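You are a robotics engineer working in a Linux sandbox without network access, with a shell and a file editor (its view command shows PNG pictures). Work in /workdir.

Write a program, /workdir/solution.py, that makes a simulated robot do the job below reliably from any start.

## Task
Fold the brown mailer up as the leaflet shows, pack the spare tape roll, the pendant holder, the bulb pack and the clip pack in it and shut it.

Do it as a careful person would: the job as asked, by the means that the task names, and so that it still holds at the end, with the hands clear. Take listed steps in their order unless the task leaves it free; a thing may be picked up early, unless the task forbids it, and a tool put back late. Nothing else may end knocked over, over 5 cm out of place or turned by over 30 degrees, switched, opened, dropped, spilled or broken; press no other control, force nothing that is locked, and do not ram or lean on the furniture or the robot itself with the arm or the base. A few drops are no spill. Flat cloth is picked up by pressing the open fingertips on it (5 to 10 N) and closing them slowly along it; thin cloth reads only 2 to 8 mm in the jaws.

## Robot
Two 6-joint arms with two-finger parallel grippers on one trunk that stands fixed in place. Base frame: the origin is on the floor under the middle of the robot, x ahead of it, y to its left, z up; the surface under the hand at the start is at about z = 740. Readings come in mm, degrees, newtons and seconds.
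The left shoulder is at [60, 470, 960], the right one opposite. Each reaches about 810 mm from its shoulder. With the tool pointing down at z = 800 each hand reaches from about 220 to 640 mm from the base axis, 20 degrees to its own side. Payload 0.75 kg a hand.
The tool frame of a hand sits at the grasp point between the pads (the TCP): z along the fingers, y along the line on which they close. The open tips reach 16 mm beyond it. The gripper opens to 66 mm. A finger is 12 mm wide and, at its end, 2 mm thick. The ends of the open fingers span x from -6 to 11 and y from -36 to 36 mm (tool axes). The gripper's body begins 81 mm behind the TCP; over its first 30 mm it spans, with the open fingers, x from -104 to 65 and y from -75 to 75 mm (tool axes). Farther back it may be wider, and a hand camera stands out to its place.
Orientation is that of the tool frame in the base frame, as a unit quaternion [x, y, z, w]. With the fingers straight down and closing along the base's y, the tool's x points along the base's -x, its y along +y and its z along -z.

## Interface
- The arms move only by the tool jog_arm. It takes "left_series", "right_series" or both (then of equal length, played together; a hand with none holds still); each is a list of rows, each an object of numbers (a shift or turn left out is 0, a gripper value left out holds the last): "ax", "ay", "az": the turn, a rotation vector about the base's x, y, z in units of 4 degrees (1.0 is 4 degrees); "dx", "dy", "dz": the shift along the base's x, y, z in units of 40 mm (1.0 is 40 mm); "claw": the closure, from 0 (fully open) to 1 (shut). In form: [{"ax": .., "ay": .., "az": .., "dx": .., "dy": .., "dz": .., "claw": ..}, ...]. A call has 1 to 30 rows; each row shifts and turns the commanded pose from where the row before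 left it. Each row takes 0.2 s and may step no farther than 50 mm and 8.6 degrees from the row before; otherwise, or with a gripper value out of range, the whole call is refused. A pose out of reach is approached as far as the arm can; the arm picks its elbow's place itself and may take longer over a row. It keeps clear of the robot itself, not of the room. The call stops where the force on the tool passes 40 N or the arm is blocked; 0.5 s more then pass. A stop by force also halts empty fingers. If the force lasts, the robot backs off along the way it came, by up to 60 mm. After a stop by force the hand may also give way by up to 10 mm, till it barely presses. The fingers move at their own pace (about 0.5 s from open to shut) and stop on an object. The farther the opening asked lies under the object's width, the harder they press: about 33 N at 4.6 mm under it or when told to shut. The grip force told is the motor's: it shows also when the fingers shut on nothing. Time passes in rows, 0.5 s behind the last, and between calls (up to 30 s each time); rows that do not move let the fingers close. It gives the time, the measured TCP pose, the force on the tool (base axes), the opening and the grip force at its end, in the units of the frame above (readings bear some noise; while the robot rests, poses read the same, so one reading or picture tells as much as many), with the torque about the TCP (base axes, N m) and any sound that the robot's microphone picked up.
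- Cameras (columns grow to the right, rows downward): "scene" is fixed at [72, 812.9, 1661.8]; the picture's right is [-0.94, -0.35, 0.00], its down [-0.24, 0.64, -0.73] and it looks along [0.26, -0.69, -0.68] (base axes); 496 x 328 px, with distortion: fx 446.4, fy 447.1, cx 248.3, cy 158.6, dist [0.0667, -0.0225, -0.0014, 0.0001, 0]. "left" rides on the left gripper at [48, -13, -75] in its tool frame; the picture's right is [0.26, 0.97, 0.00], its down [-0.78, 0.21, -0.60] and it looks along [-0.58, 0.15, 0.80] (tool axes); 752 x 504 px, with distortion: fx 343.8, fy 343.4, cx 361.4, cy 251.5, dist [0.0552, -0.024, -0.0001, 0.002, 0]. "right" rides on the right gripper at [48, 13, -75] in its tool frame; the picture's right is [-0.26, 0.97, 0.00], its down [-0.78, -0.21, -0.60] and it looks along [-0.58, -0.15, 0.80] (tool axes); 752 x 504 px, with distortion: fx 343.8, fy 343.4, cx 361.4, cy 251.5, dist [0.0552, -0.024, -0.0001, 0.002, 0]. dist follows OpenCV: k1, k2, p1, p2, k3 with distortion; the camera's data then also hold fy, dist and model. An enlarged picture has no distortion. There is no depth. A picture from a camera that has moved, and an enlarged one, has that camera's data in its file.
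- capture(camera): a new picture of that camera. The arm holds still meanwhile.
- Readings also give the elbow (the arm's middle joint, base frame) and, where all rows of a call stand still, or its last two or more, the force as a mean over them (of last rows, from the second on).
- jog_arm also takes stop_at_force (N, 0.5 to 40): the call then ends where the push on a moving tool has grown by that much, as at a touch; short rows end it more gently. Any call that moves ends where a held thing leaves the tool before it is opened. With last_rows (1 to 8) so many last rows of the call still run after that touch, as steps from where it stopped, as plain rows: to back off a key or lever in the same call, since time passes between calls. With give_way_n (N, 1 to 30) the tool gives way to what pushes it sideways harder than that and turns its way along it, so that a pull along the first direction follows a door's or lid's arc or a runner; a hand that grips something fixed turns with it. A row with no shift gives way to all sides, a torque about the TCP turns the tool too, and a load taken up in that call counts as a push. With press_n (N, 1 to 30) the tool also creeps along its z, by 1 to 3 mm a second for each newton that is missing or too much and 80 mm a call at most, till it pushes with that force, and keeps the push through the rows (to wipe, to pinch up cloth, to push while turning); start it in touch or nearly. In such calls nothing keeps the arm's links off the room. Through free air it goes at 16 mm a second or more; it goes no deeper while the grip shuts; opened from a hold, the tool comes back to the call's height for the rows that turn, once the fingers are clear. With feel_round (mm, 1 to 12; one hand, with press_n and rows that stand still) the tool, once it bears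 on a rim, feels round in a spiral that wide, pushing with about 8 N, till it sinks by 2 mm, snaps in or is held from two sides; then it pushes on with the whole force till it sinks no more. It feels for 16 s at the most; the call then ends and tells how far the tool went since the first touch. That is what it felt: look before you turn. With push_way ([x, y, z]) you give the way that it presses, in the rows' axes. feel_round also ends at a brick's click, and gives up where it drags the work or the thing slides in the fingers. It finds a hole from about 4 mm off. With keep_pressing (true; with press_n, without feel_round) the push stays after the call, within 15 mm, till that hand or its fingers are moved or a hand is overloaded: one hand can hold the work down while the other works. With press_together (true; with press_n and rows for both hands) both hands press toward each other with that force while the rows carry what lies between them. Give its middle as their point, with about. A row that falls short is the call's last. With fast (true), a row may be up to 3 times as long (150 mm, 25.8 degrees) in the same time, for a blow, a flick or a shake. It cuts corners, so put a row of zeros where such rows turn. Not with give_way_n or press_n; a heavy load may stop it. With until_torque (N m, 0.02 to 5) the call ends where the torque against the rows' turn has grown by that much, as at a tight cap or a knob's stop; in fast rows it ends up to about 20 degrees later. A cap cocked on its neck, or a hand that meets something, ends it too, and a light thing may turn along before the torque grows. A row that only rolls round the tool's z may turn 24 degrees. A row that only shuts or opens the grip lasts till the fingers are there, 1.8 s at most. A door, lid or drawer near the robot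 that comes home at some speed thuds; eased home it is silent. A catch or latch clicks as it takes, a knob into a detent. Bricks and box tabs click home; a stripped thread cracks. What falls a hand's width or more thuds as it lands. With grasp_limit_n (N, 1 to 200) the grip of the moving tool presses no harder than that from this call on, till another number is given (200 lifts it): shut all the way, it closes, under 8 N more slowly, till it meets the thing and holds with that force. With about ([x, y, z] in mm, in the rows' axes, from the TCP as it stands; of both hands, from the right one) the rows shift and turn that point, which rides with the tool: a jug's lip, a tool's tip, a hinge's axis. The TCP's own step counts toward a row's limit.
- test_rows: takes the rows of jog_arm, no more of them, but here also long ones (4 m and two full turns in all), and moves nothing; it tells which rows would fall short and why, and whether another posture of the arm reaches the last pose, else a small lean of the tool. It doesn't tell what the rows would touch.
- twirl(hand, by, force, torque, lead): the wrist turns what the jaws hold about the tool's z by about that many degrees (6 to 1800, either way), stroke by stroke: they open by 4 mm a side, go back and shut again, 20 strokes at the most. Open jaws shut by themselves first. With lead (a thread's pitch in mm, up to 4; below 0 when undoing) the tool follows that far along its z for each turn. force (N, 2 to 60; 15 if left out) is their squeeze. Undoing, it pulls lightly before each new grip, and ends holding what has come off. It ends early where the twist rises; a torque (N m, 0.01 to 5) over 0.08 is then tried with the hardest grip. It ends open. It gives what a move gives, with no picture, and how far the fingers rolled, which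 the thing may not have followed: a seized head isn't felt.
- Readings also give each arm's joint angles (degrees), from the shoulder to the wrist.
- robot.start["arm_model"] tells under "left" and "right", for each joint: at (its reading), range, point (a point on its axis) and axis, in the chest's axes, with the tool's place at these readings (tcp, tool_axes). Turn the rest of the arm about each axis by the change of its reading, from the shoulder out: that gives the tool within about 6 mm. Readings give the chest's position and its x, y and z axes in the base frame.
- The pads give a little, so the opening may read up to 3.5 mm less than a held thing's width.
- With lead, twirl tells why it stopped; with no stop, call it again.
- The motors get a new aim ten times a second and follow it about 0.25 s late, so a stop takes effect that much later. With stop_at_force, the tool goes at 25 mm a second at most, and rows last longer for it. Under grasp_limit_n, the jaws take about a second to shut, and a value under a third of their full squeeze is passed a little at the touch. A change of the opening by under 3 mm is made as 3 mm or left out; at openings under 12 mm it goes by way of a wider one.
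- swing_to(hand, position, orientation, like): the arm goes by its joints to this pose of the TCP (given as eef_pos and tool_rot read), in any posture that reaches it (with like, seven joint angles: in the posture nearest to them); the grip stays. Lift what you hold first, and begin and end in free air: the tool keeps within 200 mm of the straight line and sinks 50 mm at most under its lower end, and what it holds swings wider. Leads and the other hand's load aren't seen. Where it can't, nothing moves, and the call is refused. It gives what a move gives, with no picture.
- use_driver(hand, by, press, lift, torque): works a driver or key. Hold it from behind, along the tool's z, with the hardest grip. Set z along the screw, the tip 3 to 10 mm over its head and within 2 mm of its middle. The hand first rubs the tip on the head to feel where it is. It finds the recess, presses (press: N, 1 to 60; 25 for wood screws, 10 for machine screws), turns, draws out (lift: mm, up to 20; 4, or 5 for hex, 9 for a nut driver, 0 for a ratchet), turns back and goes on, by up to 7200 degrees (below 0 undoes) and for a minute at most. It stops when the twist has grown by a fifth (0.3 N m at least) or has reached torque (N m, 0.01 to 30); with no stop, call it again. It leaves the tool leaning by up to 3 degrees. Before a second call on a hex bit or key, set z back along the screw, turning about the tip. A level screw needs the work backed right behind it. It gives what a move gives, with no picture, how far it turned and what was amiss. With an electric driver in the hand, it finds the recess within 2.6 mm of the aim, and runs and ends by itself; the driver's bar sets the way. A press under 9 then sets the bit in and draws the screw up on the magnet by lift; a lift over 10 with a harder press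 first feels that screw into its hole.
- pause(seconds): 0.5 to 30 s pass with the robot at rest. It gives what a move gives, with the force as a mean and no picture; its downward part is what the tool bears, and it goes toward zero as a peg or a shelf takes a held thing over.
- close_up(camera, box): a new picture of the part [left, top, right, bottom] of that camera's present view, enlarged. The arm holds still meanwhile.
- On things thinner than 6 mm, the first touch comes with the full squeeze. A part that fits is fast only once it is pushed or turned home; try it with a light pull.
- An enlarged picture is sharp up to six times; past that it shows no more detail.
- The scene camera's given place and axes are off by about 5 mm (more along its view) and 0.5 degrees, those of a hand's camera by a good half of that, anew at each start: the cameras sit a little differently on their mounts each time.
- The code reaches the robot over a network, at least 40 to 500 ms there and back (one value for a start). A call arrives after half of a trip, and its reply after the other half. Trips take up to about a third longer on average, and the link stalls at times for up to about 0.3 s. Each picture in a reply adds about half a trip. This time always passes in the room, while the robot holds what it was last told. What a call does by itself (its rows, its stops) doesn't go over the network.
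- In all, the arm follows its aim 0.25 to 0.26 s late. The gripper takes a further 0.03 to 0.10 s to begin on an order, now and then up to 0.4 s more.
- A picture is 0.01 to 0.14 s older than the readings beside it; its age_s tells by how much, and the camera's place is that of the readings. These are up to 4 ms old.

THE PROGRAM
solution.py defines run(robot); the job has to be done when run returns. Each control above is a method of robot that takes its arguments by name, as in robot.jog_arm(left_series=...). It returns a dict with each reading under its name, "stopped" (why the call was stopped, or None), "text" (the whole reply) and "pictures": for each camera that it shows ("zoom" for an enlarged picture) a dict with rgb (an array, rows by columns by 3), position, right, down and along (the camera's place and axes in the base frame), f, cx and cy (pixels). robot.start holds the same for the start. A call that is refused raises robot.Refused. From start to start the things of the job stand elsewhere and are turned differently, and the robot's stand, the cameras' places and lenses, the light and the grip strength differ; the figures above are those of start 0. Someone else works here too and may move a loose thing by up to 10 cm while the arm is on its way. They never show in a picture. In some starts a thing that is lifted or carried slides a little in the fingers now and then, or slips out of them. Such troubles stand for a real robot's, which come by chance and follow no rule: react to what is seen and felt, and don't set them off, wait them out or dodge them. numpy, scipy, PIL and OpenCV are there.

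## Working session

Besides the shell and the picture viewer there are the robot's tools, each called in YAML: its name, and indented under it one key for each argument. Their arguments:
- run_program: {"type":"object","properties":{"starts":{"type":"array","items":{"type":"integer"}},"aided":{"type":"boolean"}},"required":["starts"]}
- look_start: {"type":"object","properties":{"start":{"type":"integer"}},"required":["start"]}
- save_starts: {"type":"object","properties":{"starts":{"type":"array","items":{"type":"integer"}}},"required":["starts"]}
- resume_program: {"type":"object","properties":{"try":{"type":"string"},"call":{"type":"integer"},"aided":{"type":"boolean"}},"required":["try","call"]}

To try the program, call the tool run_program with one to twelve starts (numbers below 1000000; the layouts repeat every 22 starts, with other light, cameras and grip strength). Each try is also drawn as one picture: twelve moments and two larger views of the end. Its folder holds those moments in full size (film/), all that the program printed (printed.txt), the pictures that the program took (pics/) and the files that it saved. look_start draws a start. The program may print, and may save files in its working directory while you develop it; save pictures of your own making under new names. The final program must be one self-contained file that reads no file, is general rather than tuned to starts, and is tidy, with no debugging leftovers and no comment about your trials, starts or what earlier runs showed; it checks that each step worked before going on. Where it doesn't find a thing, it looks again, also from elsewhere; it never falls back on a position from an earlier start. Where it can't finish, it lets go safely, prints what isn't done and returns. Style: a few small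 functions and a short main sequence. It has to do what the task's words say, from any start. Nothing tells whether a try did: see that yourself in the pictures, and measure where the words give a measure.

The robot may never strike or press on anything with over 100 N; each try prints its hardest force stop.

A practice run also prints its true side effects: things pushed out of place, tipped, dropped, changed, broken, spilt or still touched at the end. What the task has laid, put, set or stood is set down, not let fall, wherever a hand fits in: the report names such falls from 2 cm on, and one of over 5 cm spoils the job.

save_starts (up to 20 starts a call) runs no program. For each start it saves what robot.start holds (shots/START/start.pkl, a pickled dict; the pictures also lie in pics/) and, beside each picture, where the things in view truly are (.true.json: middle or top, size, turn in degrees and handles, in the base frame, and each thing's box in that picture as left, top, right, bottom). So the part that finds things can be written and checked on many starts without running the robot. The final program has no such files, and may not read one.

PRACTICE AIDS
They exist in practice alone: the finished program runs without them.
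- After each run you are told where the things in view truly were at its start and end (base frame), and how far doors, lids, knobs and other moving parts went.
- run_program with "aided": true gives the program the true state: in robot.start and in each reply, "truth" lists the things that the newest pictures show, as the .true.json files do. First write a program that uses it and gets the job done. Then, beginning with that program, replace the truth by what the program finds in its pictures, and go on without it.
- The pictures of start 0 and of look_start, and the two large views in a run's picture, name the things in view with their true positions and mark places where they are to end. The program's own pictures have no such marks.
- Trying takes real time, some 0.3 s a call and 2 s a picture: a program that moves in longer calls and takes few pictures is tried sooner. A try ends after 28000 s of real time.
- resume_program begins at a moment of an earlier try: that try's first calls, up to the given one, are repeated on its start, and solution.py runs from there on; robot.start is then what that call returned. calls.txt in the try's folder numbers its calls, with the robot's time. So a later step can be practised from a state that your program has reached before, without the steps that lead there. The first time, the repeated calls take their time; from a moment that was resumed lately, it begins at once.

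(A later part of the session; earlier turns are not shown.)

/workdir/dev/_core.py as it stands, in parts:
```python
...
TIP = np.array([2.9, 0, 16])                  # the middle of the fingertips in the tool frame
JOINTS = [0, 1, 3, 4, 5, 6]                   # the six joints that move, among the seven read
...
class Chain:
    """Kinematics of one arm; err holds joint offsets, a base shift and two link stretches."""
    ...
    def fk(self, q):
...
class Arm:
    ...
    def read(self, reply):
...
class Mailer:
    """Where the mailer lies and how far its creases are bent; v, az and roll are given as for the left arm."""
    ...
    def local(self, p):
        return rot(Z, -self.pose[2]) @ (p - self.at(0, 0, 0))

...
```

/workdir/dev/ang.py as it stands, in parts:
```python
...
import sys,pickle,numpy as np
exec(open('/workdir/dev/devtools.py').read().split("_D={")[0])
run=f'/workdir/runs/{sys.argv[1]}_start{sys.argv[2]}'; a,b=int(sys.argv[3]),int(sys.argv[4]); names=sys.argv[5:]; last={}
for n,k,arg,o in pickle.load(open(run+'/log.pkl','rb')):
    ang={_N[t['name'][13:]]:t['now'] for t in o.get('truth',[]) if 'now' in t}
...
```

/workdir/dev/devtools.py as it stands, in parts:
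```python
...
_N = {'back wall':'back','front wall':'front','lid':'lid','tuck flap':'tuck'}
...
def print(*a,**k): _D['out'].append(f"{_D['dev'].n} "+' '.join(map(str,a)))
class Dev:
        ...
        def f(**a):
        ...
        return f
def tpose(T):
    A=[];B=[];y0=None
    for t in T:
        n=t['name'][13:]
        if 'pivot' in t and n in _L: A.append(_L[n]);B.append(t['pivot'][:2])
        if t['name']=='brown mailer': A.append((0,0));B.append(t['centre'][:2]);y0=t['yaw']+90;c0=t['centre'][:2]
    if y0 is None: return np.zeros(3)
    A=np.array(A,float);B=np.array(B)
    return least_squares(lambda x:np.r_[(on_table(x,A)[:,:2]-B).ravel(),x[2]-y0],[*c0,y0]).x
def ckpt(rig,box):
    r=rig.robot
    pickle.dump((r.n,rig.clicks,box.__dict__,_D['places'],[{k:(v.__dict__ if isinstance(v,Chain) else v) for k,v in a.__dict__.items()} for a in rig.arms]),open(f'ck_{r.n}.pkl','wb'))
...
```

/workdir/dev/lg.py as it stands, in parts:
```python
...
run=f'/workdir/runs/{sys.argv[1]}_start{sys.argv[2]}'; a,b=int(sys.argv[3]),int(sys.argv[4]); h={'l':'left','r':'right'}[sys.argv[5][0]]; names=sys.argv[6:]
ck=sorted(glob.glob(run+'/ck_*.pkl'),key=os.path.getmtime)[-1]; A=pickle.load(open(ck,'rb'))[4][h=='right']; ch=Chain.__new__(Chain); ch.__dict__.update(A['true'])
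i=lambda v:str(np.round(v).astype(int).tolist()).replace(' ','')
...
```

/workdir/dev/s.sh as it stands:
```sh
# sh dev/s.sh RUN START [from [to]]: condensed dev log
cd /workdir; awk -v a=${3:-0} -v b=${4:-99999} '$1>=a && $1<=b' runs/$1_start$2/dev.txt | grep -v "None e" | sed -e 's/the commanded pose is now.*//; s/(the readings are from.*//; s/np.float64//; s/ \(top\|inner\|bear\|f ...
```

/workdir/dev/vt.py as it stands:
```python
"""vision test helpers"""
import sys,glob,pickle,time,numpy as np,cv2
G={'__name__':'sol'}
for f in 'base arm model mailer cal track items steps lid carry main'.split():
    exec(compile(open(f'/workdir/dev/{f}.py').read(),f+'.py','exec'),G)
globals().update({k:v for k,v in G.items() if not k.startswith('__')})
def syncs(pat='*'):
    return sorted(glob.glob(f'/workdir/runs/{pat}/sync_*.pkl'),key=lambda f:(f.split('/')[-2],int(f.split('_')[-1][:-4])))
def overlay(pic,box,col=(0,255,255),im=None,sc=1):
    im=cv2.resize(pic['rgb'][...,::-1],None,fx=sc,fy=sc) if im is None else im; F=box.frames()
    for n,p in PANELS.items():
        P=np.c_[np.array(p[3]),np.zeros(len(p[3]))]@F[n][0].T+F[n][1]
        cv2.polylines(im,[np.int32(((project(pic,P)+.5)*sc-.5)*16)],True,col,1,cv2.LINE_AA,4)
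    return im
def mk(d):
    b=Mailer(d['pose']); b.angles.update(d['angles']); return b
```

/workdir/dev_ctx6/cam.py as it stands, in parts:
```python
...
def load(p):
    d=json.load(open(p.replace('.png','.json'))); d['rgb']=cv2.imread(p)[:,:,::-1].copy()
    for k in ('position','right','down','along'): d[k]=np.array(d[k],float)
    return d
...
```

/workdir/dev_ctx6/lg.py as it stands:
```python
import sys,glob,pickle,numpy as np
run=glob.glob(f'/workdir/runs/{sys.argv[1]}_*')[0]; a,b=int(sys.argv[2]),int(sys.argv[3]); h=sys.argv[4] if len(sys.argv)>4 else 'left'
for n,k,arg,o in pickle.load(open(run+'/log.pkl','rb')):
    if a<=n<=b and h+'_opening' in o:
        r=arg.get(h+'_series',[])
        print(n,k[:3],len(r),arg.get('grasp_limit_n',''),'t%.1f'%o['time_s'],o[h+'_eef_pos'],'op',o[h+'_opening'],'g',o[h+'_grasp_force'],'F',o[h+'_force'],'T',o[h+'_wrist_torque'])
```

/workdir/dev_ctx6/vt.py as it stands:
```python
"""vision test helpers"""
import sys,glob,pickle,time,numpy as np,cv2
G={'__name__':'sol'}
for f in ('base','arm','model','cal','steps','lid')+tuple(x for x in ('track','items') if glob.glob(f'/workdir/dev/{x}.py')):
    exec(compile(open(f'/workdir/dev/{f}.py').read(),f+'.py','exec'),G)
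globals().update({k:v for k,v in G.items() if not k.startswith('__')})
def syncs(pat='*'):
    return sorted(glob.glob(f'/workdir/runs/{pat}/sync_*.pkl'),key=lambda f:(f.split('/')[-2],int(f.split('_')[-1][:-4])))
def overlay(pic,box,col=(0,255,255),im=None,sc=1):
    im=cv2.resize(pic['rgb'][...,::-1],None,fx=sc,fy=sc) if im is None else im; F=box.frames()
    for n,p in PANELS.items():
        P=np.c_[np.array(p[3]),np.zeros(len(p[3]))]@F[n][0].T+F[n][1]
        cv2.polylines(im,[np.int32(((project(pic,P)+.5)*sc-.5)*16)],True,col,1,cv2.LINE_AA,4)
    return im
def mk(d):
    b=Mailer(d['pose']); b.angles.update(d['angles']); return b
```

run_program:
  starts: [6,11,12,14,17,18,19,20]
  aided: true

```text
start 6: the program ran to its end; ended at 1944 s after 1014 calls; force stops 0; side effects: spares left roll is still touched; picture: runs/067_start6/film.png
truly, at the start (base frame, mm): brown mailer middle [333.0, -27.0, 741.0], turned -75.0 degrees; spare tape roll middle [299.0, 341.0, 748.0], turned 41.0 degrees; brown mailer inside top [337.0, -26.0, 743.0], turned -75.0 degrees; pendant holder middle [492.0, 252.0, 756.0], turned -58.0 degrees; bulb pack middle [277.0, -307.0, 755.0], turned -54.0 degrees; clip pack middle [507.0, -306.0, 751.0], turned -88.0 degrees; brown mailer right wall top middle [372.0, -177.0, 741.0], turned to 0.0 degrees (shut 90.0, open 0.0); brown mailer right outer wall middle [364.0, -146.0, 741.0], turned to -0.0 degrees (shut 90.0, open 0.0); brown mailer right inner wall middle [380.0, -208.0, 741.0], turned to 0.0 degrees (shut 90.0, open 0.0); brown mailer right back ear middle [443.0, -117.0, 741.0], turned to 0.0 degrees (shut 90.0, open 0.0); brown mailer right front ear middle [280.0, -159.0, 741.0],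 turned to -0.0 degrees (shut 90.0, open 0.0); brown mailer right lid wing middle [524.0, -84.0, 741.0], turned to 0.0 degrees (shut 90.0, open 0.0); brown mailer back wall middle [416.0, -6.0, 741.0], turned to -0.0 degrees (shut 90.0, open 0.0); brown mailer left outer wall middle [302.0, 91.0, 741.0], turned to -0.0 degrees (shut 90.0, open 0.0); brown mailer left wall top middle [294.0, 123.0, 741.0], turned to 0.0 degrees (shut 90.0, open 0.0); brown mailer left back ear middle [385.0, 105.0, 741.0], turned to 0.0 degrees (shut 90.0, open 0.0)
truly, at the end (base frame, mm): brown mailer middle [337.0, 503.0, 903.0], turned -80.0 degrees; brown mailer left wall top middle [335.0, 460.0, 1001.0], turned to 74.1 degrees (shut 90.0, open 0.0); brown mailer left lid wing middle [336.0, 482.0, 987.0], turned to 96.9 degrees (shut 90.0, open 0.0); brown mailer left inner wall middle [335.0, 486.0, 993.0], turned to 104.9 degrees (shut 90.0, open 0.0); brown mailer left outer wall middle [335.0, 490.0, 1000.0], turned to 89.7 degrees (shut 90.0, open 0.0); brown mailer lid middle [338.0, 447.0, 912.0], turned to 90.8 degrees (shut 90.0, open 0.0); brown mailer back wall middle [394.0, 475.0, 909.0], turned to 91.0 degrees (shut 90.0, open 0.0); brown mailer tuck flap middle [284.0, 474.0, 906.0], turned to 88.8 degrees (shut 90.0, open 0.0); brown mailer front wall middle [281.0, 474.0, 906.0], turned to 89.3 degrees (shut 90.0, open 0.0); brown mailer right wall top middle [340.0, 431.0, 823.0], turned to 92.3 degrees (shut 90.0, open 0.0); brown mailer right inner wall middle [340.0, 460.0, 822.0], turned to 87.0 degrees (shut 90.0, open 0.0); brown mailer right outer wall middle [340.0, 459.0, 815.0], turned to 89.5 degrees (shut 90.0, open 0.0)
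truly, parts that move: brown mailer right wall top turns from 90 (shut) to 0 (open) degrees: 0 at the start, -4.2 to 99 on the way, 92.3 at the end; brown mailer right outer wall turns from 90 (shut) to 0 (open) degrees: -0 at the start, -3.8 to 90.5 on the way, 89.5 at the end; brown mailer right inner wall turns from 90 (shut) to 0 (open) degrees: 0 at the start, 0 to 106.1 on the way, 87 at the end; brown mailer right back ear turns from 90 (shut) to 0 (open) degrees: 0 at the start, -45.1 to 154.1 on the way, 89.5 at the end; brown mailer right front ear turns from 90 (shut) to 0 (open) degrees: -0 at the start, -44.6 to 172 on the way, 89.5 at the end; brown mailer right lid wing turns from 90 (shut) to 0 (open) degrees: 0 at the start, -0.1 to 172 on the way, 88.9 at the end; brown mailer back wall turns from 90 (shut) to 0 (open) degrees: -0 at the start, -0 to 162.5 on the way, 91 at the end; brown mailer left outer wall turns from 90 (shut) to 0 (open) degrees: -0 at the start, -2.7 to 90.4 on the way, 89.7 at the end
1008 Not done: the mailer cannot be made out.

start 11: the program ran to its end; ended at 1512 s after 1008 calls; force stops 0; side effects: spares left roll is still touched; picture: runs/067_start11/film.png
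truly, at the start (base frame, mm): brown mailer middle [341.0, 20.0, 741.0], turned -68.0 degrees; spare tape roll middle [438.0, 314.0, 748.0], turned 45.0 degrees; brown mailer inside top [345.0, 22.0, 743.0], turned -68.0 degrees; pendant holder middle [567.0, 281.0, 756.0], turned -67.0 degrees; bulb pack middle [416.0, -295.0, 755.0], turned -118.0 degrees; clip pack middle [532.0, -299.0, 751.0], turned -57.0 degrees; brown mailer right inner wall middle [411.0, -153.0, 741.0], turned to 0.0 degrees (shut 90.0, open 0.0); brown mailer right wall top middle [399.0, -123.0, 741.0], turned to 0.0 degrees (shut 90.0, open 0.0); brown mailer right outer wall middle [387.0, -93.0, 741.0], turned to -0.0 degrees (shut 90.0, open 0.0); brown mailer right back ear middle [462.0, -54.0, 741.0], turned to 0.0 degrees (shut 90.0, open 0.0); brown mailer left back ear middle [376.0, 158.0, 741.0], turned to 0.0 degrees (shut 90.0, open 0.0); brown mailer left lid wing middle [460.0, 180.0, 741.0], turned to 0.0 degrees (shut 90.0, open 0.0); brown mailer left wall top middle [283.0, 164.0, 741.0], turned to 0.0 degrees (shut 90.0, open 0.0); brown mailer left outer wall middle [295.0, 134.0, 741.0], turned to -0.0 degrees (shut 90.0, open 0.0); brown mailer left inner wall middle [271.0, 193.0, 741.0], turned to 0.0 degrees (shut 90.0, open 0.0); brown mailer front wall middle [262.0, -12.0, 741.0], turned to 0.0 degrees (shut 90.0, open 0.0)
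truly, at the end (base frame, mm): brown mailer middle [332.0, 504.0, 899.0], turned -85.0 degrees; brown mailer left wall top middle [330.0, 466.0, 1000.0], turned to 77.4 degrees (shut 90.0, open 0.0); brown mailer left lid wing middle [331.0, 487.0, 985.0], turned to 95.3 degrees (shut 90.0, open 0.0); brown mailer left inner wall middle [330.0, 492.0, 990.0], turned to 101.7 degrees (shut 90.0, open 0.0); brown mailer left outer wall middle [330.0, 496.0, 997.0], turned to 89.6 degrees (shut 90.0, open 0.0); brown mailer lid middle [332.0, 449.0, 911.0], turned to 91.0 degrees (shut 90.0, open 0.0); brown mailer back wall middle [388.0, 476.0, 907.0], turned to 91.0 degrees (shut 90.0, open 0.0); brown mailer tuck flap middle [278.0, 476.0, 905.0], turned to 88.6 degrees (shut 90.0, open 0.0); brown mailer front wall middle [275.0, 476.0, 905.0], turned to 89.3 degrees (shut 90.0, open 0.0); brown mailer right wall top middle [333.0, 428.0, 824.0], turned to 92.1 degrees (shut 90.0, open 0.0); brown mailer right inner wall middle [333.0, 457.0, 821.0], turned to 87.2 degrees (shut 90.0, open 0.0); brown mailer right outer wall middle [333.0, 456.0, 814.0], turned to 89.5 degrees (shut 90.0, open 0.0)
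truly, parts that move: brown mailer right inner wall turns from 90 (shut) to 0 (open) degrees: 0 at the start, 0 to 100.2 on the way, 87.2 at the end; brown mailer right wall top turns from 90 (shut) to 0 (open) degrees: 0 at the start, -3.6 to 98.2 on the way, 92.1 at the end; brown mailer right outer wall turns from 90 (shut) to 0 (open) degrees: -0 at the start, -3.4 to 90.4 on the way, 89.5 at the end; brown mailer right back ear turns from 90 (shut) to 0 (open) degrees: 0 at the start, -45 to 154.9 on the way, 89.5 at the end; brown mailer left back ear turns from 90 (shut) to 0 (open) degrees: 0 at the start, -78.8 to 157.1 on the way, 89.5 at the end; brown mailer left lid wing turns from 90 (shut) to 0 (open) degrees: 0 at the start, 0 to 172 on the way, 95.3 at the end; brown mailer left wall top turns from 90 (shut) to 0 (open) degrees: 0 at the start, 0 to 97.6 on the way, 77.4 at the end; brown mailer left outer wall turns from 90 (shut) to 0 (open) degrees: -0 at the start, -0.1 to 90.4 on the way, 89.6 at the end
1002 Not done: the mailer cannot be made out.

start 12: the program ran to its end; ended at 1848 s after 978 calls; force stops 0; side effects: spares left roll is still touched; picture: runs/067_start12/film.png
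truly, at the start (base frame, mm): brown mailer middle [327.0, -6.0, 741.0], turned -95.0 degrees; spare tape roll middle [378.0, 311.0, 748.0], turned 45.0 degrees; brown mailer inside top [331.0, -7.0, 743.0], turned -95.0 degrees; pendant holder middle [467.0, 268.0, 756.0], turned -91.0 degrees; bulb pack middle [318.0, -304.0, 755.0], turned -64.0 degrees; clip pack middle [446.0, -303.0, 751.0], turned -118.0 degrees; brown mailer right back ear middle [402.0, -128.0, 741.0], turned to 0.0 degrees (shut 90.0, open 0.0); brown mailer right wall top middle [315.0, -161.0, 741.0], turned to 0.0 degrees (shut 90.0, open 0.0); brown mailer right inner wall middle [312.0, -192.0, 741.0], turned to 0.0 degrees (shut 90.0, open 0.0); brown mailer right outer wall middle [317.0, -128.0, 741.0], turned to -0.0 degrees (shut 90.0, open 0.0); brown mailer left inner wall middle [342.0, 180.0, 741.0], turned to 0.0 degrees (shut 90.0, open 0.0); brown mailer left wall top middle [340.0, 148.0, 741.0], turned to 0.0 degrees (shut 90.0, open 0.0); brown mailer right lid wing middle [489.0, -123.0, 741.0], turned to 0.0 degrees (shut 90.0, open 0.0); brown mailer left outer wall middle [337.0, 116.0, 741.0], turned to -0.0 degrees (shut 90.0, open 0.0); brown mailer left back ear middle [420.0, 101.0, 741.0], turned to 0.0 degrees (shut 90.0, open 0.0); brown mailer right front ear middle [234.0, -114.0, 741.0], turned to -0.0 degrees (shut 90.0, open 0.0)
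truly, at the end (base frame, mm): brown mailer middle [340.0, 498.0, 899.0], turned -86.0 degrees; brown mailer left wall top middle [338.0, 461.0, 1001.0], turned to 78.4 degrees (shut 90.0, open 0.0); brown mailer left lid wing middle [339.0, 482.0, 985.0], turned to 97.1 degrees (shut 90.0, open 0.0); brown mailer left inner wall middle [338.0, 488.0, 991.0], turned to 100.8 degrees (shut 90.0, open 0.0); brown mailer left outer wall middle [338.0, 491.0, 997.0], turned to 89.6 degrees (shut 90.0, open 0.0); brown mailer lid middle [340.0, 443.0, 912.0], turned to 90.9 degrees (shut 90.0, open 0.0); brown mailer tuck flap middle [286.0, 469.0, 905.0], turned to 88.6 degrees (shut 90.0, open 0.0); brown mailer back wall middle [396.0, 470.0, 907.0], turned to 90.9 degrees (shut 90.0, open 0.0); brown mailer front wall middle [283.0, 470.0, 905.0], turned to 89.4 degrees (shut 90.0, open 0.0); brown mailer right wall top middle [341.0, 421.0, 825.0], turned to 92.4 degrees (shut 90.0, open 0.0); brown mailer right inner wall middle [341.0, 450.0, 822.0], turned to 87.1 degrees (shut 90.0, open 0.0); brown mailer right outer wall middle [341.0, 448.0, 815.0], turned to 89.5 degrees (shut 90.0, open 0.0)
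truly, parts that move: brown mailer right back ear turns from 90 (shut) to 0 (open) degrees: 0 at the start, -44.9 to 154.4 on the way, 89.5 at the end; brown mailer right wall top turns from 90 (shut) to 0 (open) degrees: 0 at the start, -4.1 to 99.1 on the way, 92.4 at the end; brown mailer right inner wall turns from 90 (shut) to 0 (open) degrees: 0 at the start, 0 to 109.3 on the way, 87.1 at the end; brown mailer right outer wall turns from 90 (shut) to 0 (open) degrees: -0 at the start, -3.9 to 90.4 on the way, 89.5 at the end; brown mailer left inner wall turns from 90 (shut) to 0 (open) degrees: 0 at the start, 0 to 109.2 on the way, 100.8 at the end; brown mailer left wall top turns from 90 (shut) to 0 (open) degrees: 0 at the start, 0 to 98.9 on the way, 78.4 at the end; brown mailer right lid wing turns from 90 (shut) to 0 (open) degrees: 0 at the start, 0 to 172 on the way, 88.7 at the end; brown mailer left outer wall turns from 90 (shut) to 0 (open) degrees: -0 at the start, -1.7 to 90.5 on the way, 89.6 at the end
972 Not done: the mailer cannot be made out.

start 14: the program ran to its end; ended at 2451 s after 1277 calls; force stops 0; side effects: none; picture: runs/067_start14/film.png
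truly, at the start (base frame, mm): brown mailer middle [333.0, 39.0, 741.0], turned -89.0 degrees; spare tape roll middle [296.0, 328.0, 748.0], turned 11.0 degrees; brown mailer inside top [337.0, 40.0, 743.0], turned -89.0 degrees; pendant holder middle [520.0, 266.0, 756.0], turned -108.0 degrees; bulb pack middle [322.0, -309.0, 755.0], turned -49.0 degrees; clip pack middle [491.0, -306.0, 751.0], turned -85.0 degrees; brown mailer left inner wall middle [331.0, 226.0, 741.0], turned to 0.0 degrees (shut 90.0, open 0.0); brown mailer left wall top middle [331.0, 194.0, 741.0], turned to 0.0 degrees (shut 90.0, open 0.0); brown mailer left outer wall middle [331.0, 162.0, 741.0], turned to -0.0 degrees (shut 90.0, open 0.0); brown mailer left back ear middle [416.0, 155.0, 741.0], turned to 0.0 degrees (shut 90.0, open 0.0); brown mailer right wall top middle [334.0, -115.0, 741.0], turned to 0.0 degrees (shut 90.0, open 0.0); brown mailer right inner wall middle [335.0, -147.0, 741.0], turned to 0.0 degrees (shut 90.0, open 0.0); brown mailer right outer wall middle [334.0, -83.0, 741.0], turned to -0.0 degrees (shut 90.0, open 0.0); brown mailer left front ear middle [247.0, 153.0, 741.0], turned to -0.0 degrees (shut 90.0, open 0.0); brown mailer right front ear middle [250.0, -76.0, 741.0], turned to -0.0 degrees (shut 90.0, open 0.0); brown mailer right back ear middle [418.0, -74.0, 741.0], turned to 0.0 degrees (shut 90.0, open 0.0)
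truly, at the end (base frame, mm): brown mailer right wall top middle [383.0, -96.0, 799.0], turned to 92.9 degrees (shut 90.0, open 0.0); brown mailer left wall top middle [377.0, 84.0, 799.0], turned to 92.7 degrees (shut 90.0, open 0.0); brown mailer right outer wall middle [383.0, -99.0, 771.0], turned to 89.5 degrees (shut 90.0, open 0.0); brown mailer left outer wall middle [377.0, 88.0, 771.0], turned to 89.5 degrees (shut 90.0, open 0.0); brown mailer right inner wall middle [383.0, -92.0, 771.0], turned to 86.4 degrees (shut 90.0, open 0.0); brown mailer left inner wall middle [377.0, 80.0, 771.0], turned to 86.6 degrees (shut 90.0, open 0.0); brown mailer left lid wing middle [378.0, 73.0, 776.0], turned to 97.5 degrees (shut 90.0, open 0.0)
truly, parts that move: brown mailer left inner wall turns from 90 (shut) to 0 (open) degrees: 0 at the start, 0 to 108.5 on the way, 86.6 at the end; brown mailer left wall top turns from 90 (shut) to 0 (open) degrees: 0 at the start, 0 to 99.1 on the way, 92.7 at the end; brown mailer left outer wall turns from 90 (shut) to 0 (open) degrees: -0 at the start, -1.5 to 90.4 on the way, 89.5 at the end; brown mailer left back ear turns from 90 (shut) to 0 (open) degrees: 0 at the start, -78.8 to 165.7 on the way, 89.5 at the end; brown mailer right wall top turns from 90 (shut) to 0 (open) degrees: 0 at the start, -3.4 to 99.3 on the way, 92.9 at the end; brown mailer right inner wall turns from 90 (shut) to 0 (open) degrees: 0 at the start, 0 to 100.2 on the way, 86.4 at the end; brown mailer right outer wall turns from 90 (shut) to 0 (open) degrees: -0 at the start, -2.8 to 90.5 on the way, 89.5 at the end; brown mailer left front ear turns from 90 (shut) to 0 (open) degrees: -0 at the start, -76.3 to 168.8 on the way, 89.5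 at the end
1277 The mailer is folded, packed and shut.

start 17: the program ran to its end; ended at 851 s after 586 calls; force stops 0; side effects: none; picture: runs/067_start17/film.png
truly, at the start (base frame, mm): brown mailer middle [361.0, -25.0, 741.0], turned -112.0 degrees; spare tape roll middle [409.0, 278.0, 748.0], turned 56.0 degrees; brown mailer inside top [365.0, -26.0, 743.0], turned -112.0 degrees; pendant holder middle [330.0, 219.0, 756.0], turned -53.0 degrees; bulb pack middle [260.0, -316.0, 755.0], turned -103.0 degrees; clip pack middle [400.0, -300.0, 751.0], turned -119.0 degrees; brown mailer right back ear middle [395.0, -163.0, 741.0], turned to 0.0 degrees (shut 90.0, open 0.0); brown mailer right lid wing middle [479.0, -185.0, 741.0], turned to 0.0 degrees (shut 90.0, open 0.0); brown mailer right inner wall middle [290.0, -197.0, 741.0], turned to 0.0 degrees (shut 90.0, open 0.0); brown mailer right wall top middle [302.0, -168.0, 741.0], turned to 0.0 degrees (shut 90.0, open 0.0); brown mailer right outer wall middle [315.0, -138.0, 741.0], turned to -0.0 degrees (shut 90.0, open 0.0); brown mailer left front ear middle [327.0, 113.0, 741.0], turned to -0.0 degrees (shut 90.0, open 0.0); brown mailer left outer wall middle [408.0, 88.0, 741.0], turned to -0.0 degrees (shut 90.0, open 0.0); brown mailer left wall top middle [420.0, 118.0, 741.0], turned to 0.0 degrees (shut 90.0, open 0.0); brown mailer left inner wall middle [432.0, 148.0, 741.0], turned to 0.0 degrees (shut 90.0, open 0.0); brown mailer back wall middle [440.0, -58.0, 741.0], turned to -0.0 degrees (shut 90.0, open 0.0)
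truly, at the end (base frame, mm): brown mailer middle [357.0, -4.0, 742.0], turned -107.0 degrees; brown mailer inside top [361.0, -5.0, 743.0], turned -107.0 degrees; bulb pack middle [372.0, -479.0, 755.0], turned -179.0 degrees; clip pack middle [487.0, -477.0, 751.0], turned -179.0 degrees; brown mailer right inner wall middle [302.0, -182.0, 746.0], turned to 8.6 degrees (shut 90.0, open 0.0); brown mailer left inner wall middle [412.0, 174.0, 746.0], turned to 10.6 degrees (shut 90.0, open 0.0); brown mailer right wall top middle [311.0, -152.0, 742.0], turned to 0.2 degrees (shut 90.0, open 0.0); brown mailer right back ear middle [403.0, -138.0, 742.0], turned to 0.1 degrees (shut 90.0, open 0.0); brown mailer left wall top middle [402.0, 144.0, 742.0], turned to -0.7 degrees (shut 90.0, open 0.0); brown mailer left front ear middle [310.0, 131.0, 742.0], turned to 0.0 degrees (shut 90.0, open 0.0); brown mailer right outer wall middle [321.0, -121.0, 742.0], turned to 0.0 degrees (shut 90.0, open 0.0); brown mailer right lid wing middle [489.0, -153.0, 742.0], turned to 0.0 degrees (shut 90.0, open 0.0); brown mailer left outer wall middle [393.0, 113.0, 742.0], turned to 0.1 degrees (shut 90.0, open 0.0); brown mailer right front ear middle [242.0, -89.0, 742.0], turned to 0.1 degrees (shut 90.0, open 0.0)
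truly, parts that move: brown mailer right back ear turns from 90 (shut) to 0 (open) degrees: 0 at the start, 0 to 0.1 on the way, 0.1 at the end; brown mailer right lid wing turns from 90 (shut) to 0 (open) degrees: 0 at the start, 0 to 0 on the way, 0 at the end; brown mailer right inner wall turns from 90 (shut) to 0 (open) degrees: 0 at the start, 0 to 29.2 on the way, 8.6 at the end; brown mailer right wall top turns from 90 (shut) to 0 (open) degrees: 0 at the start, 0 to 9.6 on the way, 0.2 at the end; brown mailer right outer wall turns from 90 (shut) to 0 (open) degrees: -0 at the start, -0.1 to -0 on the way, 0 at the end; brown mailer left front ear turns from 90 (shut) to 0 (open) degrees: -0 at the start, -0 to -0 on the way, 0 at the end; brown mailer left outer wall turns from 90 (shut) to 0 (open) degrees: -0 at the start, -0.1 to 0.1 on the way, 0.1 at the end; brown mailer left wall top turns from 90 (shut) to 0 (open) degrees: 0 at the start, -0.7 to 1.5 on the way, -0.7 at the end
580 Not done: folding the back wall.

start 18: the program ran to its end; ended at 1529 s after 853 calls; force stops 0; side effects: none; picture: runs/067_start18/film.png
truly, at the start (base frame, mm): brown mailer middle [337.0, 35.0, 741.0], turned -96.0 degrees; spare tape roll middle [367.0, 341.0, 748.0], turned 29.0 degrees; brown mailer inside top [341.0, 34.0, 743.0], turned -96.0 degrees; pendant holder middle [451.0, 358.0, 756.0], turned -108.0 degrees; bulb pack middle [269.0, -301.0, 755.0], turned -60.0 degrees; clip pack middle [449.0, -279.0, 751.0], turned -89.0 degrees; brown mailer right wall top middle [320.0, -119.0, 741.0], turned to 0.0 degrees (shut 90.0, open 0.0); brown mailer right outer wall middle [324.0, -87.0, 741.0], turned to -0.0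 degrees (shut 90.0, open 0.0); brown mailer right inner wall middle [317.0, -151.0, 741.0], turned to 0.0 degrees (shut 90.0, open 0.0); brown mailer right back ear middle [408.0, -88.0, 741.0], turned to 0.0 degrees (shut 90.0, open 0.0); brown mailer left wall top middle [353.0, 189.0, 741.0], turned to 0.0 degrees (shut 90.0, open 0.0); brown mailer left outer wall middle [350.0, 157.0, 741.0], turned to -0.0 degrees (shut 90.0, open 0.0); brown mailer left inner wall middle [357.0, 220.0, 741.0], turned to 0.0 degrees (shut 90.0, open 0.0); brown mailer right front ear middle [241.0, -70.0, 741.0], turned to -0.0 degrees (shut 90.0, open 0.0); brown mailer left back ear middle [433.0, 140.0, 741.0], turned to 0.0 degrees (shut 90.0, open 0.0); brown mailer left front ear middle [265.0, 158.0, 741.0], turned to -0.0 degrees (shut 90.0, open 0.0)
truly, at the end (base frame, mm): brown mailer middle [351.0, 43.0, 741.0], turned -90.0 degrees; brown mailer inside top [355.0, 43.0, 743.0], turned -90.0 degrees; pendant holder middle [488.0, 479.0, 756.0], turned -120.0 degrees; bulb pack middle [365.0, -479.0, 755.0], turned 0.0 degrees; clip pack middle [479.0, -479.0, 751.0], turned 0.0 degrees; brown mailer left lid wing middle [407.0, 146.0, 855.0], turned to 0.9 degrees (shut 90.0, open 0.0); brown mailer left wall top middle [352.0, 133.0, 800.0], turned to 84.9 degrees (shut 90.0, open 0.0); brown mailer left outer wall middle [352.0, 136.0, 771.0], turned to 89.5 degrees (shut 90.0, open 0.0); brown mailer left inner wall middle [352.0, 129.0, 772.0], turned to 94.4 degrees (shut 90.0, open 0.0); brown mailer tuck flap middle [408.0, 42.0, 935.0], turned to -0.0 degrees (shut 90.0, open 0.0); brown mailer right inner wall middle [351.0, -76.0, 816.0], turned to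 72.5 degrees (shut 90.0, open 0.0); brown mailer right wall top middle [351.0, -90.0, 789.0], turned to -0.9 degrees (shut 90.0, open 0.0); brown mailer right lid wing middle [407.0, -61.0, 855.0], turned to 0.0 degrees (shut 90.0, open 0.0); brown mailer lid middle [407.0, 42.0, 854.0], turned to -1.0 degrees (shut 90.0, open 0.0); brown mailer right outer wall middle [351.0, -69.0, 764.0], turned to 50.9 degrees (shut 90.0, open 0.0)
truly, parts that move: brown mailer right wall top turns from 90 (shut) to 0 (open) degrees: 0 at the start, -12.6 to 99 on the way, -0.9 at the end; brown mailer right outer wall turns from 90 (shut) to 0 (open) degrees: -0 at the start, -3.8 to 90.5 on the way, 50.9 at the end; brown mailer right inner wall turns from 90 (shut) to 0 (open) degrees: 0 at the start, 0 to 124 on the way, 72.5 at the end; brown mailer right back ear turns from 90 (shut) to 0 (open) degrees: 0 at the start, -45.1 to 155.8 on the way, 87.1 at the end; brown mailer left wall top turns from 90 (shut) to 0 (open) degrees: 0 at the start, 0 to 98.1 on the way, 84.9 at the end; brown mailer left outer wall turns from 90 (shut) to 0 (open) degrees: -0 at the start, -0.1 to 90.5 on the way, 89.5 at the end; brown mailer left inner wall turns from 90 (shut) to 0 (open) degrees: 0 at the start, 0 to 109.9 on the way, 94.4 at the end; brown mailer right front ear turns from 90 (shut) to 0 (open) degrees: -0 at the start, -75.4 to 172 on the way, 89.1 at the end
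847 Not done: folding the right side.

start 19: the program ran to its end; ended at 1571 s after 1044 calls; force stops 0; side effects: none; picture: runs/067_start19/film.png
truly, at the start (base frame, mm): brown mailer middle [333.0, 6.0, 741.0], turned -78.0 degrees; spare tape roll middle [432.0, 309.0, 748.0], turned 24.0 degrees; brown mailer inside top [337.0, 7.0, 743.0], turned -78.0 degrees; pendant holder middle [518.0, 300.0, 756.0], turned -75.0 degrees; bulb pack middle [303.0, -324.0, 755.0], turned -99.0 degrees; clip pack middle [563.0, -303.0, 751.0], turned -97.0 degrees; brown mailer left back ear middle [391.0, 136.0, 741.0], turned to 0.0 degrees (shut 90.0, open 0.0); brown mailer left lid wing middle [477.0, 143.0, 741.0], turned to 0.0 degrees (shut 90.0, open 0.0); brown mailer left outer wall middle [307.0, 126.0, 741.0], turned to -0.0 degrees (shut 90.0, open 0.0); brown mailer left wall top middle [300.0, 158.0, 741.0], turned to 0.0 degrees (shut 90.0, open 0.0); brown mailer back wall middle [417.0, 25.0, 741.0], turned to -0.0 degrees (shut 90.0, open 0.0); brown mailer left inner wall middle [293.0, 189.0, 741.0], turned to 0.0 degrees (shut 90.0, open 0.0); brown mailer lid middle [498.0, 42.0, 741.0], turned to -0.0 degrees (shut 90.0, open 0.0); brown mailer left front ear middle [226.0, 101.0, 741.0], turned to -0.0 degrees (shut 90.0, open 0.0); brown mailer tuck flap middle [577.0, 59.0, 741.0], turned to -0.0 degrees (shut 90.0, open 0.0); brown mailer right outer wall middle [359.0, -113.0, 741.0], turned to -0.0 degrees (shut 90.0, open 0.0)
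truly, at the end (base frame, mm): brown mailer right wall top middle [385.0, -93.0, 799.0], turned to 92.6 degrees (shut 90.0, open 0.0); brown mailer left wall top middle [375.0, 87.0, 799.0], turned to 93.8 degrees (shut 90.0, open 0.0); brown mailer right outer wall middle [385.0, -97.0, 771.0], turned to 89.5 degrees (shut 90.0, open 0.0); brown mailer left outer wall middle [374.0, 90.0, 771.0], turned to 89.5 degrees (shut 90.0, open 0.0); brown mailer right inner wall middle [385.0, -90.0, 771.0], turned to 86.7 degrees (shut 90.0, open 0.0); brown mailer left inner wall middle [375.0, 83.0, 771.0], turned to 85.5 degrees (shut 90.0, open 0.0); brown mailer left lid wing middle [376.0, 76.0, 776.0], turned to 95.9 degrees (shut 90.0, open 0.0)
truly, parts that move: brown mailer left back ear turns from 90 (shut) to 0 (open) degrees: 0 at the start, -78.8 to 167.3 on the way, 89.5 at the end; brown mailer left lid wing turns from 90 (shut) to 0 (open) degrees: 0 at the start, 0 to 172 on the way, 95.9 at the end; brown mailer left outer wall turns from 90 (shut) to 0 (open) degrees: -0 at the start, -2.1 to 90.5 on the way, 89.5 at the end; brown mailer left wall top turns from 90 (shut) to 0 (open) degrees: 0 at the start, 0 to 98.9 on the way, 93.8 at the end; brown mailer back wall turns from 90 (shut) to 0 (open) degrees: -0 at the start, -0 to 162.5 on the way, 91 at the end; brown mailer left inner wall turns from 90 (shut) to 0 (open) degrees: 0 at the start, 0 to 110.3 on the way, 85.5 at the end; brown mailer lid turns from 90 (shut) to 0 (open) degrees: -0 at the start, -0.6 to 91.4 on the way, 91.4 at the end; brown mailer left front ear turns from 90 (shut) to 0 (open) degrees: -0 at the start, -75.9 to 169.7 on the way, 89.5 at the end
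1044 The mailer is folded, packed and shut.

start 20: the program ran to its end; ended at 252 s after 156 calls; force stops 0; side effects: none; picture: runs/067_start20/film.png
truly, at the start (base frame, mm): brown mailer middle [371.0, -36.0, 741.0], turned -119.0 degrees; spare tape roll middle [277.0, 285.0, 748.0], turned 49.0 degrees; brown mailer inside top [375.0, -38.0, 743.0], turned -119.0 degrees; pendant holder middle [448.0, 248.0, 756.0], turned -121.0 degrees; bulb pack middle [397.0, -319.0, 755.0], turned -50.0 degrees; clip pack middle [539.0, -288.0, 751.0], turned -47.0 degrees; brown mailer left front ear middle [354.0, 106.0, 741.0], turned to -0.0 degrees (shut 90.0, open 0.0); brown mailer right outer wall middle [312.0, -143.0, 741.0], turned to -0.0 degrees (shut 90.0, open 0.0); brown mailer right wall top middle [296.0, -171.0, 741.0], turned to 0.0 degrees (shut 90.0, open 0.0); brown mailer right inner wall middle [281.0, -199.0, 741.0], turned to 0.0 degrees (shut 90.0, open 0.0); brown mailer left outer wall middle [431.0, 71.0, 741.0], turned to -0.0 degrees (shut 90.0, open 0.0); brown mailer right back ear middle [389.0, -177.0, 741.0], turned to 0.0 degrees (shut 90.0, open 0.0); brown mailer left wall top middle [447.0, 100.0, 741.0], turned to 0.0 degrees (shut 90.0, open 0.0); brown mailer front wall middle [297.0, 6.0, 741.0], turned to 0.0 degrees (shut 90.0, open 0.0); brown mailer left inner wall middle [462.0, 127.0, 741.0], turned to 0.0 degrees (shut 90.0, open 0.0); brown mailer right front ear middle [242.0, -95.0, 741.0], turned to -0.0 degrees (shut 90.0, open 0.0)
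truly, at the end (base frame, mm): brown mailer middle [371.0, -36.0, 741.0], turned -119.0 degrees; spare tape roll middle [277.0, 285.0, 748.0], turned 49.0 degrees; brown mailer inside top [375.0, -38.0, 743.0], turned -119.0 degrees; bulb pack middle [397.0, -319.0, 755.0], turned -50.0 degrees; clip pack middle [539.0, -288.0, 751.0], turned -47.0 degrees; brown mailer right inner wall middle [281.0, -199.0, 741.0], turned to 0.0 degrees (shut 90.0, open 0.0); brown mailer right lid wing middle [470.0, -209.0, 741.0], turned to 0.0 degrees (shut 90.0, open 0.0); brown mailer right back ear middle [389.0, -177.0, 741.0], turned to 0.0 degrees (shut 90.0, open 0.0); brown mailer right wall top middle [296.0, -171.0, 741.0], turned to 0.0 degrees (shut 90.0, open 0.0); brown mailer right outer wall middle [312.0, -143.0, 741.0], turned to -0.0 degrees (shut 90.0, open 0.0); brown mailer right front ear middle [242.0, -95.0, 741.0], turned to -0.0 degrees (shut 90.0, open 0.0); brown mailer left front ear middle [354.0, 106.0, 741.0], turned to -0.0 degrees (shut 90.0, open 0.0); brown mailer left inner wall middle [462.0, 127.0, 741.0], turned to 0.0 degrees (shut 90.0, open 0.0); brown mailer lid middle [519.0, -118.0, 741.0], turned to -0.0 degrees (shut 90.0, open 0.0); brown mailer back wall middle [446.0, -77.0, 741.0], turned to -0.0 degrees (shut 90.0, open 0.0)
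truly, parts that move: brown mailer left front ear turns from 90 (shut) to 0 (open) degrees: -0 at the start, -0 to -0 on the way, -0 at the end; brown mailer right outer wall turns from 90 (shut) to 0 (open) degrees: -0 at the start, -0 to -0 on the way, -0 at the end; brown mailer right wall top turns from 90 (shut) to 0 (open) degrees: 0 at the start, 0 to 0 on the way, 0 at the end; brown mailer right inner wall turns from 90 (shut) to 0 (open) degrees: 0 at the start, 0 to 0 on the way, 0 at the end; brown mailer left outer wall turns from 90 (shut) to 0 (open) degrees: -0 at the start, -0 to -0 on the way, -0 at the end; brown mailer right back ear turns from 90 (shut) to 0 (open) degrees: 0 at the start, 0 to 0 on the way, 0 at the end; brown mailer left wall top turns from 90 (shut) to 0 (open) degrees: 0 at the start, 0 to 0 on the way, 0 at the end; brown mailer front wall turns from 90 (shut) to 0 (open) degrees: 0 at the start, 0 to 0 on the way, 0 at the end
150 Not done: finding the flat mailer.
```

```bash
cd /workdir
grep -n "" runs/067_start12/dev.txt | tail -5 | cut -c1-150; python3 dev/lg.py 067 12 915 950 l topL innerL outerL lid; python3 dev/lg.py 067 19 1010 1040 l topL innerL outerL lid
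```

```text
51:923 crease 2 983 [379  -1   3] e [-1.   3.5  0.5] lid=-0 topL=77(89) innerL=104(91) bearL=97(90) wingL=99 bearR=97(90) fearR=99(90)
52:954 shut 2 88 [380 167 -20] e [  45.6 -315.5  -22.5] lid=1(91) tuck=30(88) bearL=97(90) wingR=101(89)
53:963 shut 2 22 [407 208 -22] e [  72.3 -291.6  -25.1] lid=-15(91) tuck=30(88) bearL=97(90) wingR=101(89)
54:972 shut 2 12 [429 222  -4] e [  93.1 -278.6   -7. ] lid=-14(91) tuck=30(89) bearL=97(90) wingR=101(89)
55:972 Not done: the mailer cannot be made out.
916 watch:814 jog 1 [407,140,169] lag [0,-2,-1] op 66.0 F [0,-1,-1] M[380,-4]2t0 topL=89 innerL=91 outerL=90 lid=-0 
917 watch:815 swi 0 [321,169,251] lag [-86,28,81] op 66.0 F [1,1,-4] M[380,-4]2t0 topL=89 innerL=91 outerL=90 lid=-0 
922 park:793 swi 0 [330,430,261] lag [10,260,11] op 66.0 F [6,-1,0] M[380,-4]2t0 lid=-0 
924 pin_side:1156 jog 1 [328,431,261] lag [-2,1,1] op 0.0 F [3,-1,-1] M[380,-4]2t0 topL=89 innerL=91 outerL=90 
925 pin_side:1157 swi 0 [372,133,123] lag [42,-297,-137] op 0.0 F [1,0,3] M[380,-4]2t0 topL=89 innerL=91 outerL=90 lid=-0 
926 press:821 jog 5 [374,87,73] lag [-1,-1,3] op 0.0 F [-3,1,0] M[380,-4]2t0 topL=89 innerL=91 outerL=90 lid=-0 
927 press:822 jog 3 [376,87,73] lag [0,-1,3] op 0.0 F [2,0,0] M[380,-4]2t0 topL=89 innerL=91 outerL=90 lid=-0 
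928 press:822 jog 3 [375,88,70] lag [0,0,0] op 0.0 F [-1,1,0] M[380,-4]2t0 topL=89 innerL=91 outerL=90 lid=-0 
929 press:823 jog 4 [375,87,60] lag [0,-1,-1] op 0.0 F [4,1,22] M[380,-4]2t0 topL=91 innerL=90 outerL=90 lid=-0 
946 unpin:856 jog 12 [347,256,111] lag [-1,0,-1] op 0.0 F [1,0,-3] M[354,185]3t17 topL=76 innerL=103 outerL=90 lid=91 
947 watch:814 jog 1 [347,256,111] lag [-1,-1,0] op 66.0 F [0,0,-3] M[355,185]4t6 topL=77 innerL=102 outerL=90 lid=91 
948 watch:815 swi 0 [321,170,249] lag [-27,-87,138] op 66.0 F [1,-1,-3] M[400,158]-18t77 topL=78 innerL=101 outerL=90 lid=91 
1014 park:793 swi 0 [329,430,261] lag [9,260,11] op 66.0 F [5,-1,1] M[381,-5]3t0 lid=0 
1016 pin_side:1156 jog 1 [328,432,262] lag [-2,2,2] op 0.0 F [1,0,-2] M[381,-5]3t0 topL=88 outerL=90 
1017 pin_side:1157 swi 0 [374,130,122] lag [44,-300,-138] op 0.0 F [0,0,2] M[381,-5]3t0 topL=88 innerL=92 outerL=90 lid=0 
1018 press:821 jog 5 [377,84,72] lag [0,1,1] op 0.0 F [-2,1,1] M[381,-5]3t0 topL=88 innerL=92 outerL=90 lid=0 
1019 press:822 jog 3 [377,82,73] lag [0,-1,3] op 0.0 F [-1,0,1] M[381,-5]3t0 topL=88 innerL=92 outerL=90 lid=0 
1020 press:822 jog 3 [377,83,70] lag [-1,-1,0] op 0.0 F [-1,0,-1] M[381,-5]3t0 topL=88 innerL=92 outerL=90 lid=0 
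1021 press:823 jog 4 [376,82,61] lag [-1,-1,-1] op 0.0 F [6,-1,21] M[381,-5]3t0 topL=95 innerL=85 outerL=90 lid=0 
1036 unpin:856 jog 13 [349,252,113] lag [-1,0,1] op 0.0 F [0,0,-1] M[380,-3]3t0 topL=94 innerL=86 outerL=90 lid=91 
1037 watch:814 jog 1 [350,252,113] lag [-1,0,1] op 66.0 F [-1,-1,0] M[380,-3]3t0 topL=94 innerL=86 outerL=90 lid=91 
1038 watch:815 swi 0 [320,170,252] lag [-30,-83,141] op 66.0 F [1,0,-2] M[380,-3]3t0 topL=94 innerL=86 outerL=90 lid=91 
```

```bash
cd /workdir; sh dev/s.sh 067 20 | grep -v " item "; sh dev/s.sh 067 17 | grep -v " item " | sed 's/e \[[^]]*\]//' | head -40
```

```text
0 cwd /workdir/runs/067_start20 335.7 0
20 cal left True (8, (1.248238826658263)) [ -0.1 -0.3 -0. 1.8 0.5 -2.3 1.7 -10. -2.1 -0.1 0.3]
39 cal right False (9, (1.7511925791615497)) [ 1.8 0.2 0.2 -8. -1.5 0.7 -10.4 -1.9 -0.9 -1. -1.6]
57 cal left True (8, (1.1486196913620261)) [-0.1 -0.3 0. 1.8 0.5 -2.3 1.1 -9.5 -2. 0.3 0.4]
76 cal right False (9, (1.773763655651501)) [ 1.6 0.2 0.3 -7.9 -1.5 0.5 -11.4 -1.1 -0.7 -0.8 -1. ]
94 cal left True (8, (1.199509022063143)) [-0.1 -0.3 -0. 1.8 0.5 -2.4 0.7 -9.5 -1.6 0.3 0.3]
113 cal right False (9, (1.8622508301264111)) [ 1.7 0.2 0.2 -8. -1.5 0.6 -11.4 -1.6 -0.4 -0.9 -0.8]
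131 cal left True (8, (1.1933282289482157)) [-0.1 -0.4 0.1 1.8 0.5 -2.3 0.8 -9.8 -1.8 0.1 0.6]
150 cal right False (9, (1.7831374041589603)) [ 1.7 0.2 0.3 -7.9 -1.5 0.5 -11.5 -1.8 -0.8 -0.4 -0.9]
150 Not done: finding the flat mailer.
0 cwd /workdir/runs/067_start17 329.0 1
20 cal left True (8, (0.7230830360570473)) [-0. 0.3 -0.1 1.4 0.2 -4.9 10.1 -1.4 0.1 -0.8 0.5]
37 cal right True (8, (0.8683767820148576)) [-0. -0.4 0.5 -1.1 -1.6 -1.8 -2.7 -1.4 -0.2 -0.3 -0.6]
45 find_mailer 2 458 [362 -28 -23] 
118 fold_tray 2 451 [363 -28 -23] 
140 centre 2 432 [353 6 -5] 
162 centre 2 431 [351 7 -4] 
184 centre 2 433 [349 9 -2] 
199 lift_flap 2 433 [350 7 -1]  innerL=5(12)
218 lift_flap 2 430 [354 6 -2]  innerL=5(12) innerR=3(9)
236 lift_flap 2 435 [355 1 -1]  innerL=6(12) bearL=7 innerR=3(9)
259 folding the back wall: the ear of the back wall is not in the grip
273 fold_wall 2 424 [364 -14 -16]  back=1 innerL=6(12) bearL=7 innerR=4(9) bearR=-0
295 centre 2 432 [353 7 -4]  innerL=6(12) innerR=3(9)
317 centre 2 432 [351 9 -3]  innerL=7(12)
340 folding the back wall: the ear of the back wall is not in the grip
354 fold_wall 2 419 [360 -8 -18]  back=1 bearL=7 bearR=-0
376 centre 2 434 [354 10 -5] 
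398 centre 2 432 [352 9 -4] 
420 centre 2 434 [351 11 -3] 
442 centre 2 433 [349 9 -2] 
465 folding the back wall: the ear of the back wall is not in the grip
479 fold_wall 2 425 [356 -9 -19]  back=1 bearL=7 bearR=-1
501 centre 2 433 [355 8 -5] 
523 centre 2 434 [351 7 -4] 
545 centre 2 433 [350 8 -2] 
566 folding the back wall: the ear of the back wall is not in the grip
580 fold_wall 2 423 [358 -7 -18]  back=1 bearL=6 bearR=-0
580 Not done: folding the back wall.
```

```bash
cd /workdir; cat > /tmp/t3.py <<'E'
import sys; sys.path.insert(0,'/workdir/dev')
from vt import *
import os
exec(open('/workdir/dev/devtools.py').read().split("_D={")[0]); src=open('/workdir/dev/devtools.py').read(); exec(src[src.index('def tpose'):src.index('def ckpt')])
for r in sys.argv[1:]:
    run='/workdir/runs/'+r; ck=sorted(glob.glob(run+'/ck_*.pkl'),key=os.path.getmtime)[-1]; A=pickle.load(open(ck,'rb'))[4][0]; ch=Chain.__new__(Chain); ch.__dict__.update(A['true'])
    L=pickle.load(open(run+'/log.pkl','rb')); n0=[n for n,k,a,o in L if any('pin_side' in w for w in o['where'])]; n0=[n for n in n0 if n+1 not in n0][0]
    sy=sorted(glob.glob(run+'/sync_*.pkl'),key=lambda f:int(f.split('_')[-1][:-4])); d=pickle.load(open([f for f in sy if int(f.split('_')[-1][:-4])<n0][-1],'rb')); off=d['est'][0]-d['pose']
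    out=[]
    for n,k,a,o in L:
        if n0<=n<=n0+17 and 'left_opening' in o:
            p,R=ch.fk(np.array(o['left_joint angles'])[JOINTS])[:2]; p=p+R@TIP; T=o['truth']; ang={_N[t['name'][13:]]:t['now'] for t in T if 'now' in t}; tp=tpose(T)
            b=Mailer(tp+off*[1,1,0]); out.append(f"{np.round(b.local(p)[1:],1).tolist()}{ang.get('topL',0):.0f}/{ang.get('lid',0):.0f}".replace(' ',''))
    print(r,*out[:1],*out[4::2])
E
python3 /tmp/t3.py 067_start12 067_start11 067_start6 067_start19 067_start14 066_start14 066_start1
```

```text
067_start12 [87.7,60.4]91/-0 [87.0,59.8]91/-0 [87.2,59.4]91/-0 [87.2,59.9]91/46 [87.5,59.9]91/56 [87.5,59.8]91/69 [87.9,59.5]91/91 [87.6,59.9]91/91
067_start11 [86.8,61.4]92/-0 [86.9,61.2]92/-0 [87.0,61.1]91/-0 [87.4,60.8]91/45 [87.4,60.7]91/52 [87.6,60.4]91/69 [87.4,61.2]91/91 [87.5,61.1]91/91
067_start6 [88.4,58.8]95/-0 [88.1,58.0]94/-0 [88.0,58.8]93/-0 [87.5,58.8]93/43 [87.5,58.8]93/50 [87.5,58.8]93/67 [87.7,58.5]93/91 [87.9,58.5]93/91
067_start19 [87.3,60.8]95/0 [87.4,61.0]95/0 [87.4,60.8]95/45 [87.6,60.5]95/55 [87.5,61.2]95/68 [87.5,61.2]95/91 [87.5,61.2]95/91 [256.8,112.9]94/91
067_start14 [87.6,60.0]94/-0 [86.9,60.0]94/-0 [86.9,60.0]94/-0 [86.4,59.9]94/45 [86.6,59.6]94/67 [86.4,60.4]94/80 [86.5,60.3]94/91 [258.7,113.0]93/91
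066_start14 [90.1,60.7]95/0 [90.3,60.3]95/0 [89.9,60.3]95/0 [89.9,60.3]95/44 [89.9,60.3]95/56 [89.9,60.3]95/71 [89.9,60.3]95/91 [90.0,60.2]95/91
066_start1 [90.7,60.1]89/0 [90.5,60.5]89/0 [90.6,60.4]89/46 [90.7,60.3]89/58 [90.7,60.3]89/70 [90.7,60.3]89/91 [90.0,61.1]89/91 [259.9,109.4]89/91
```

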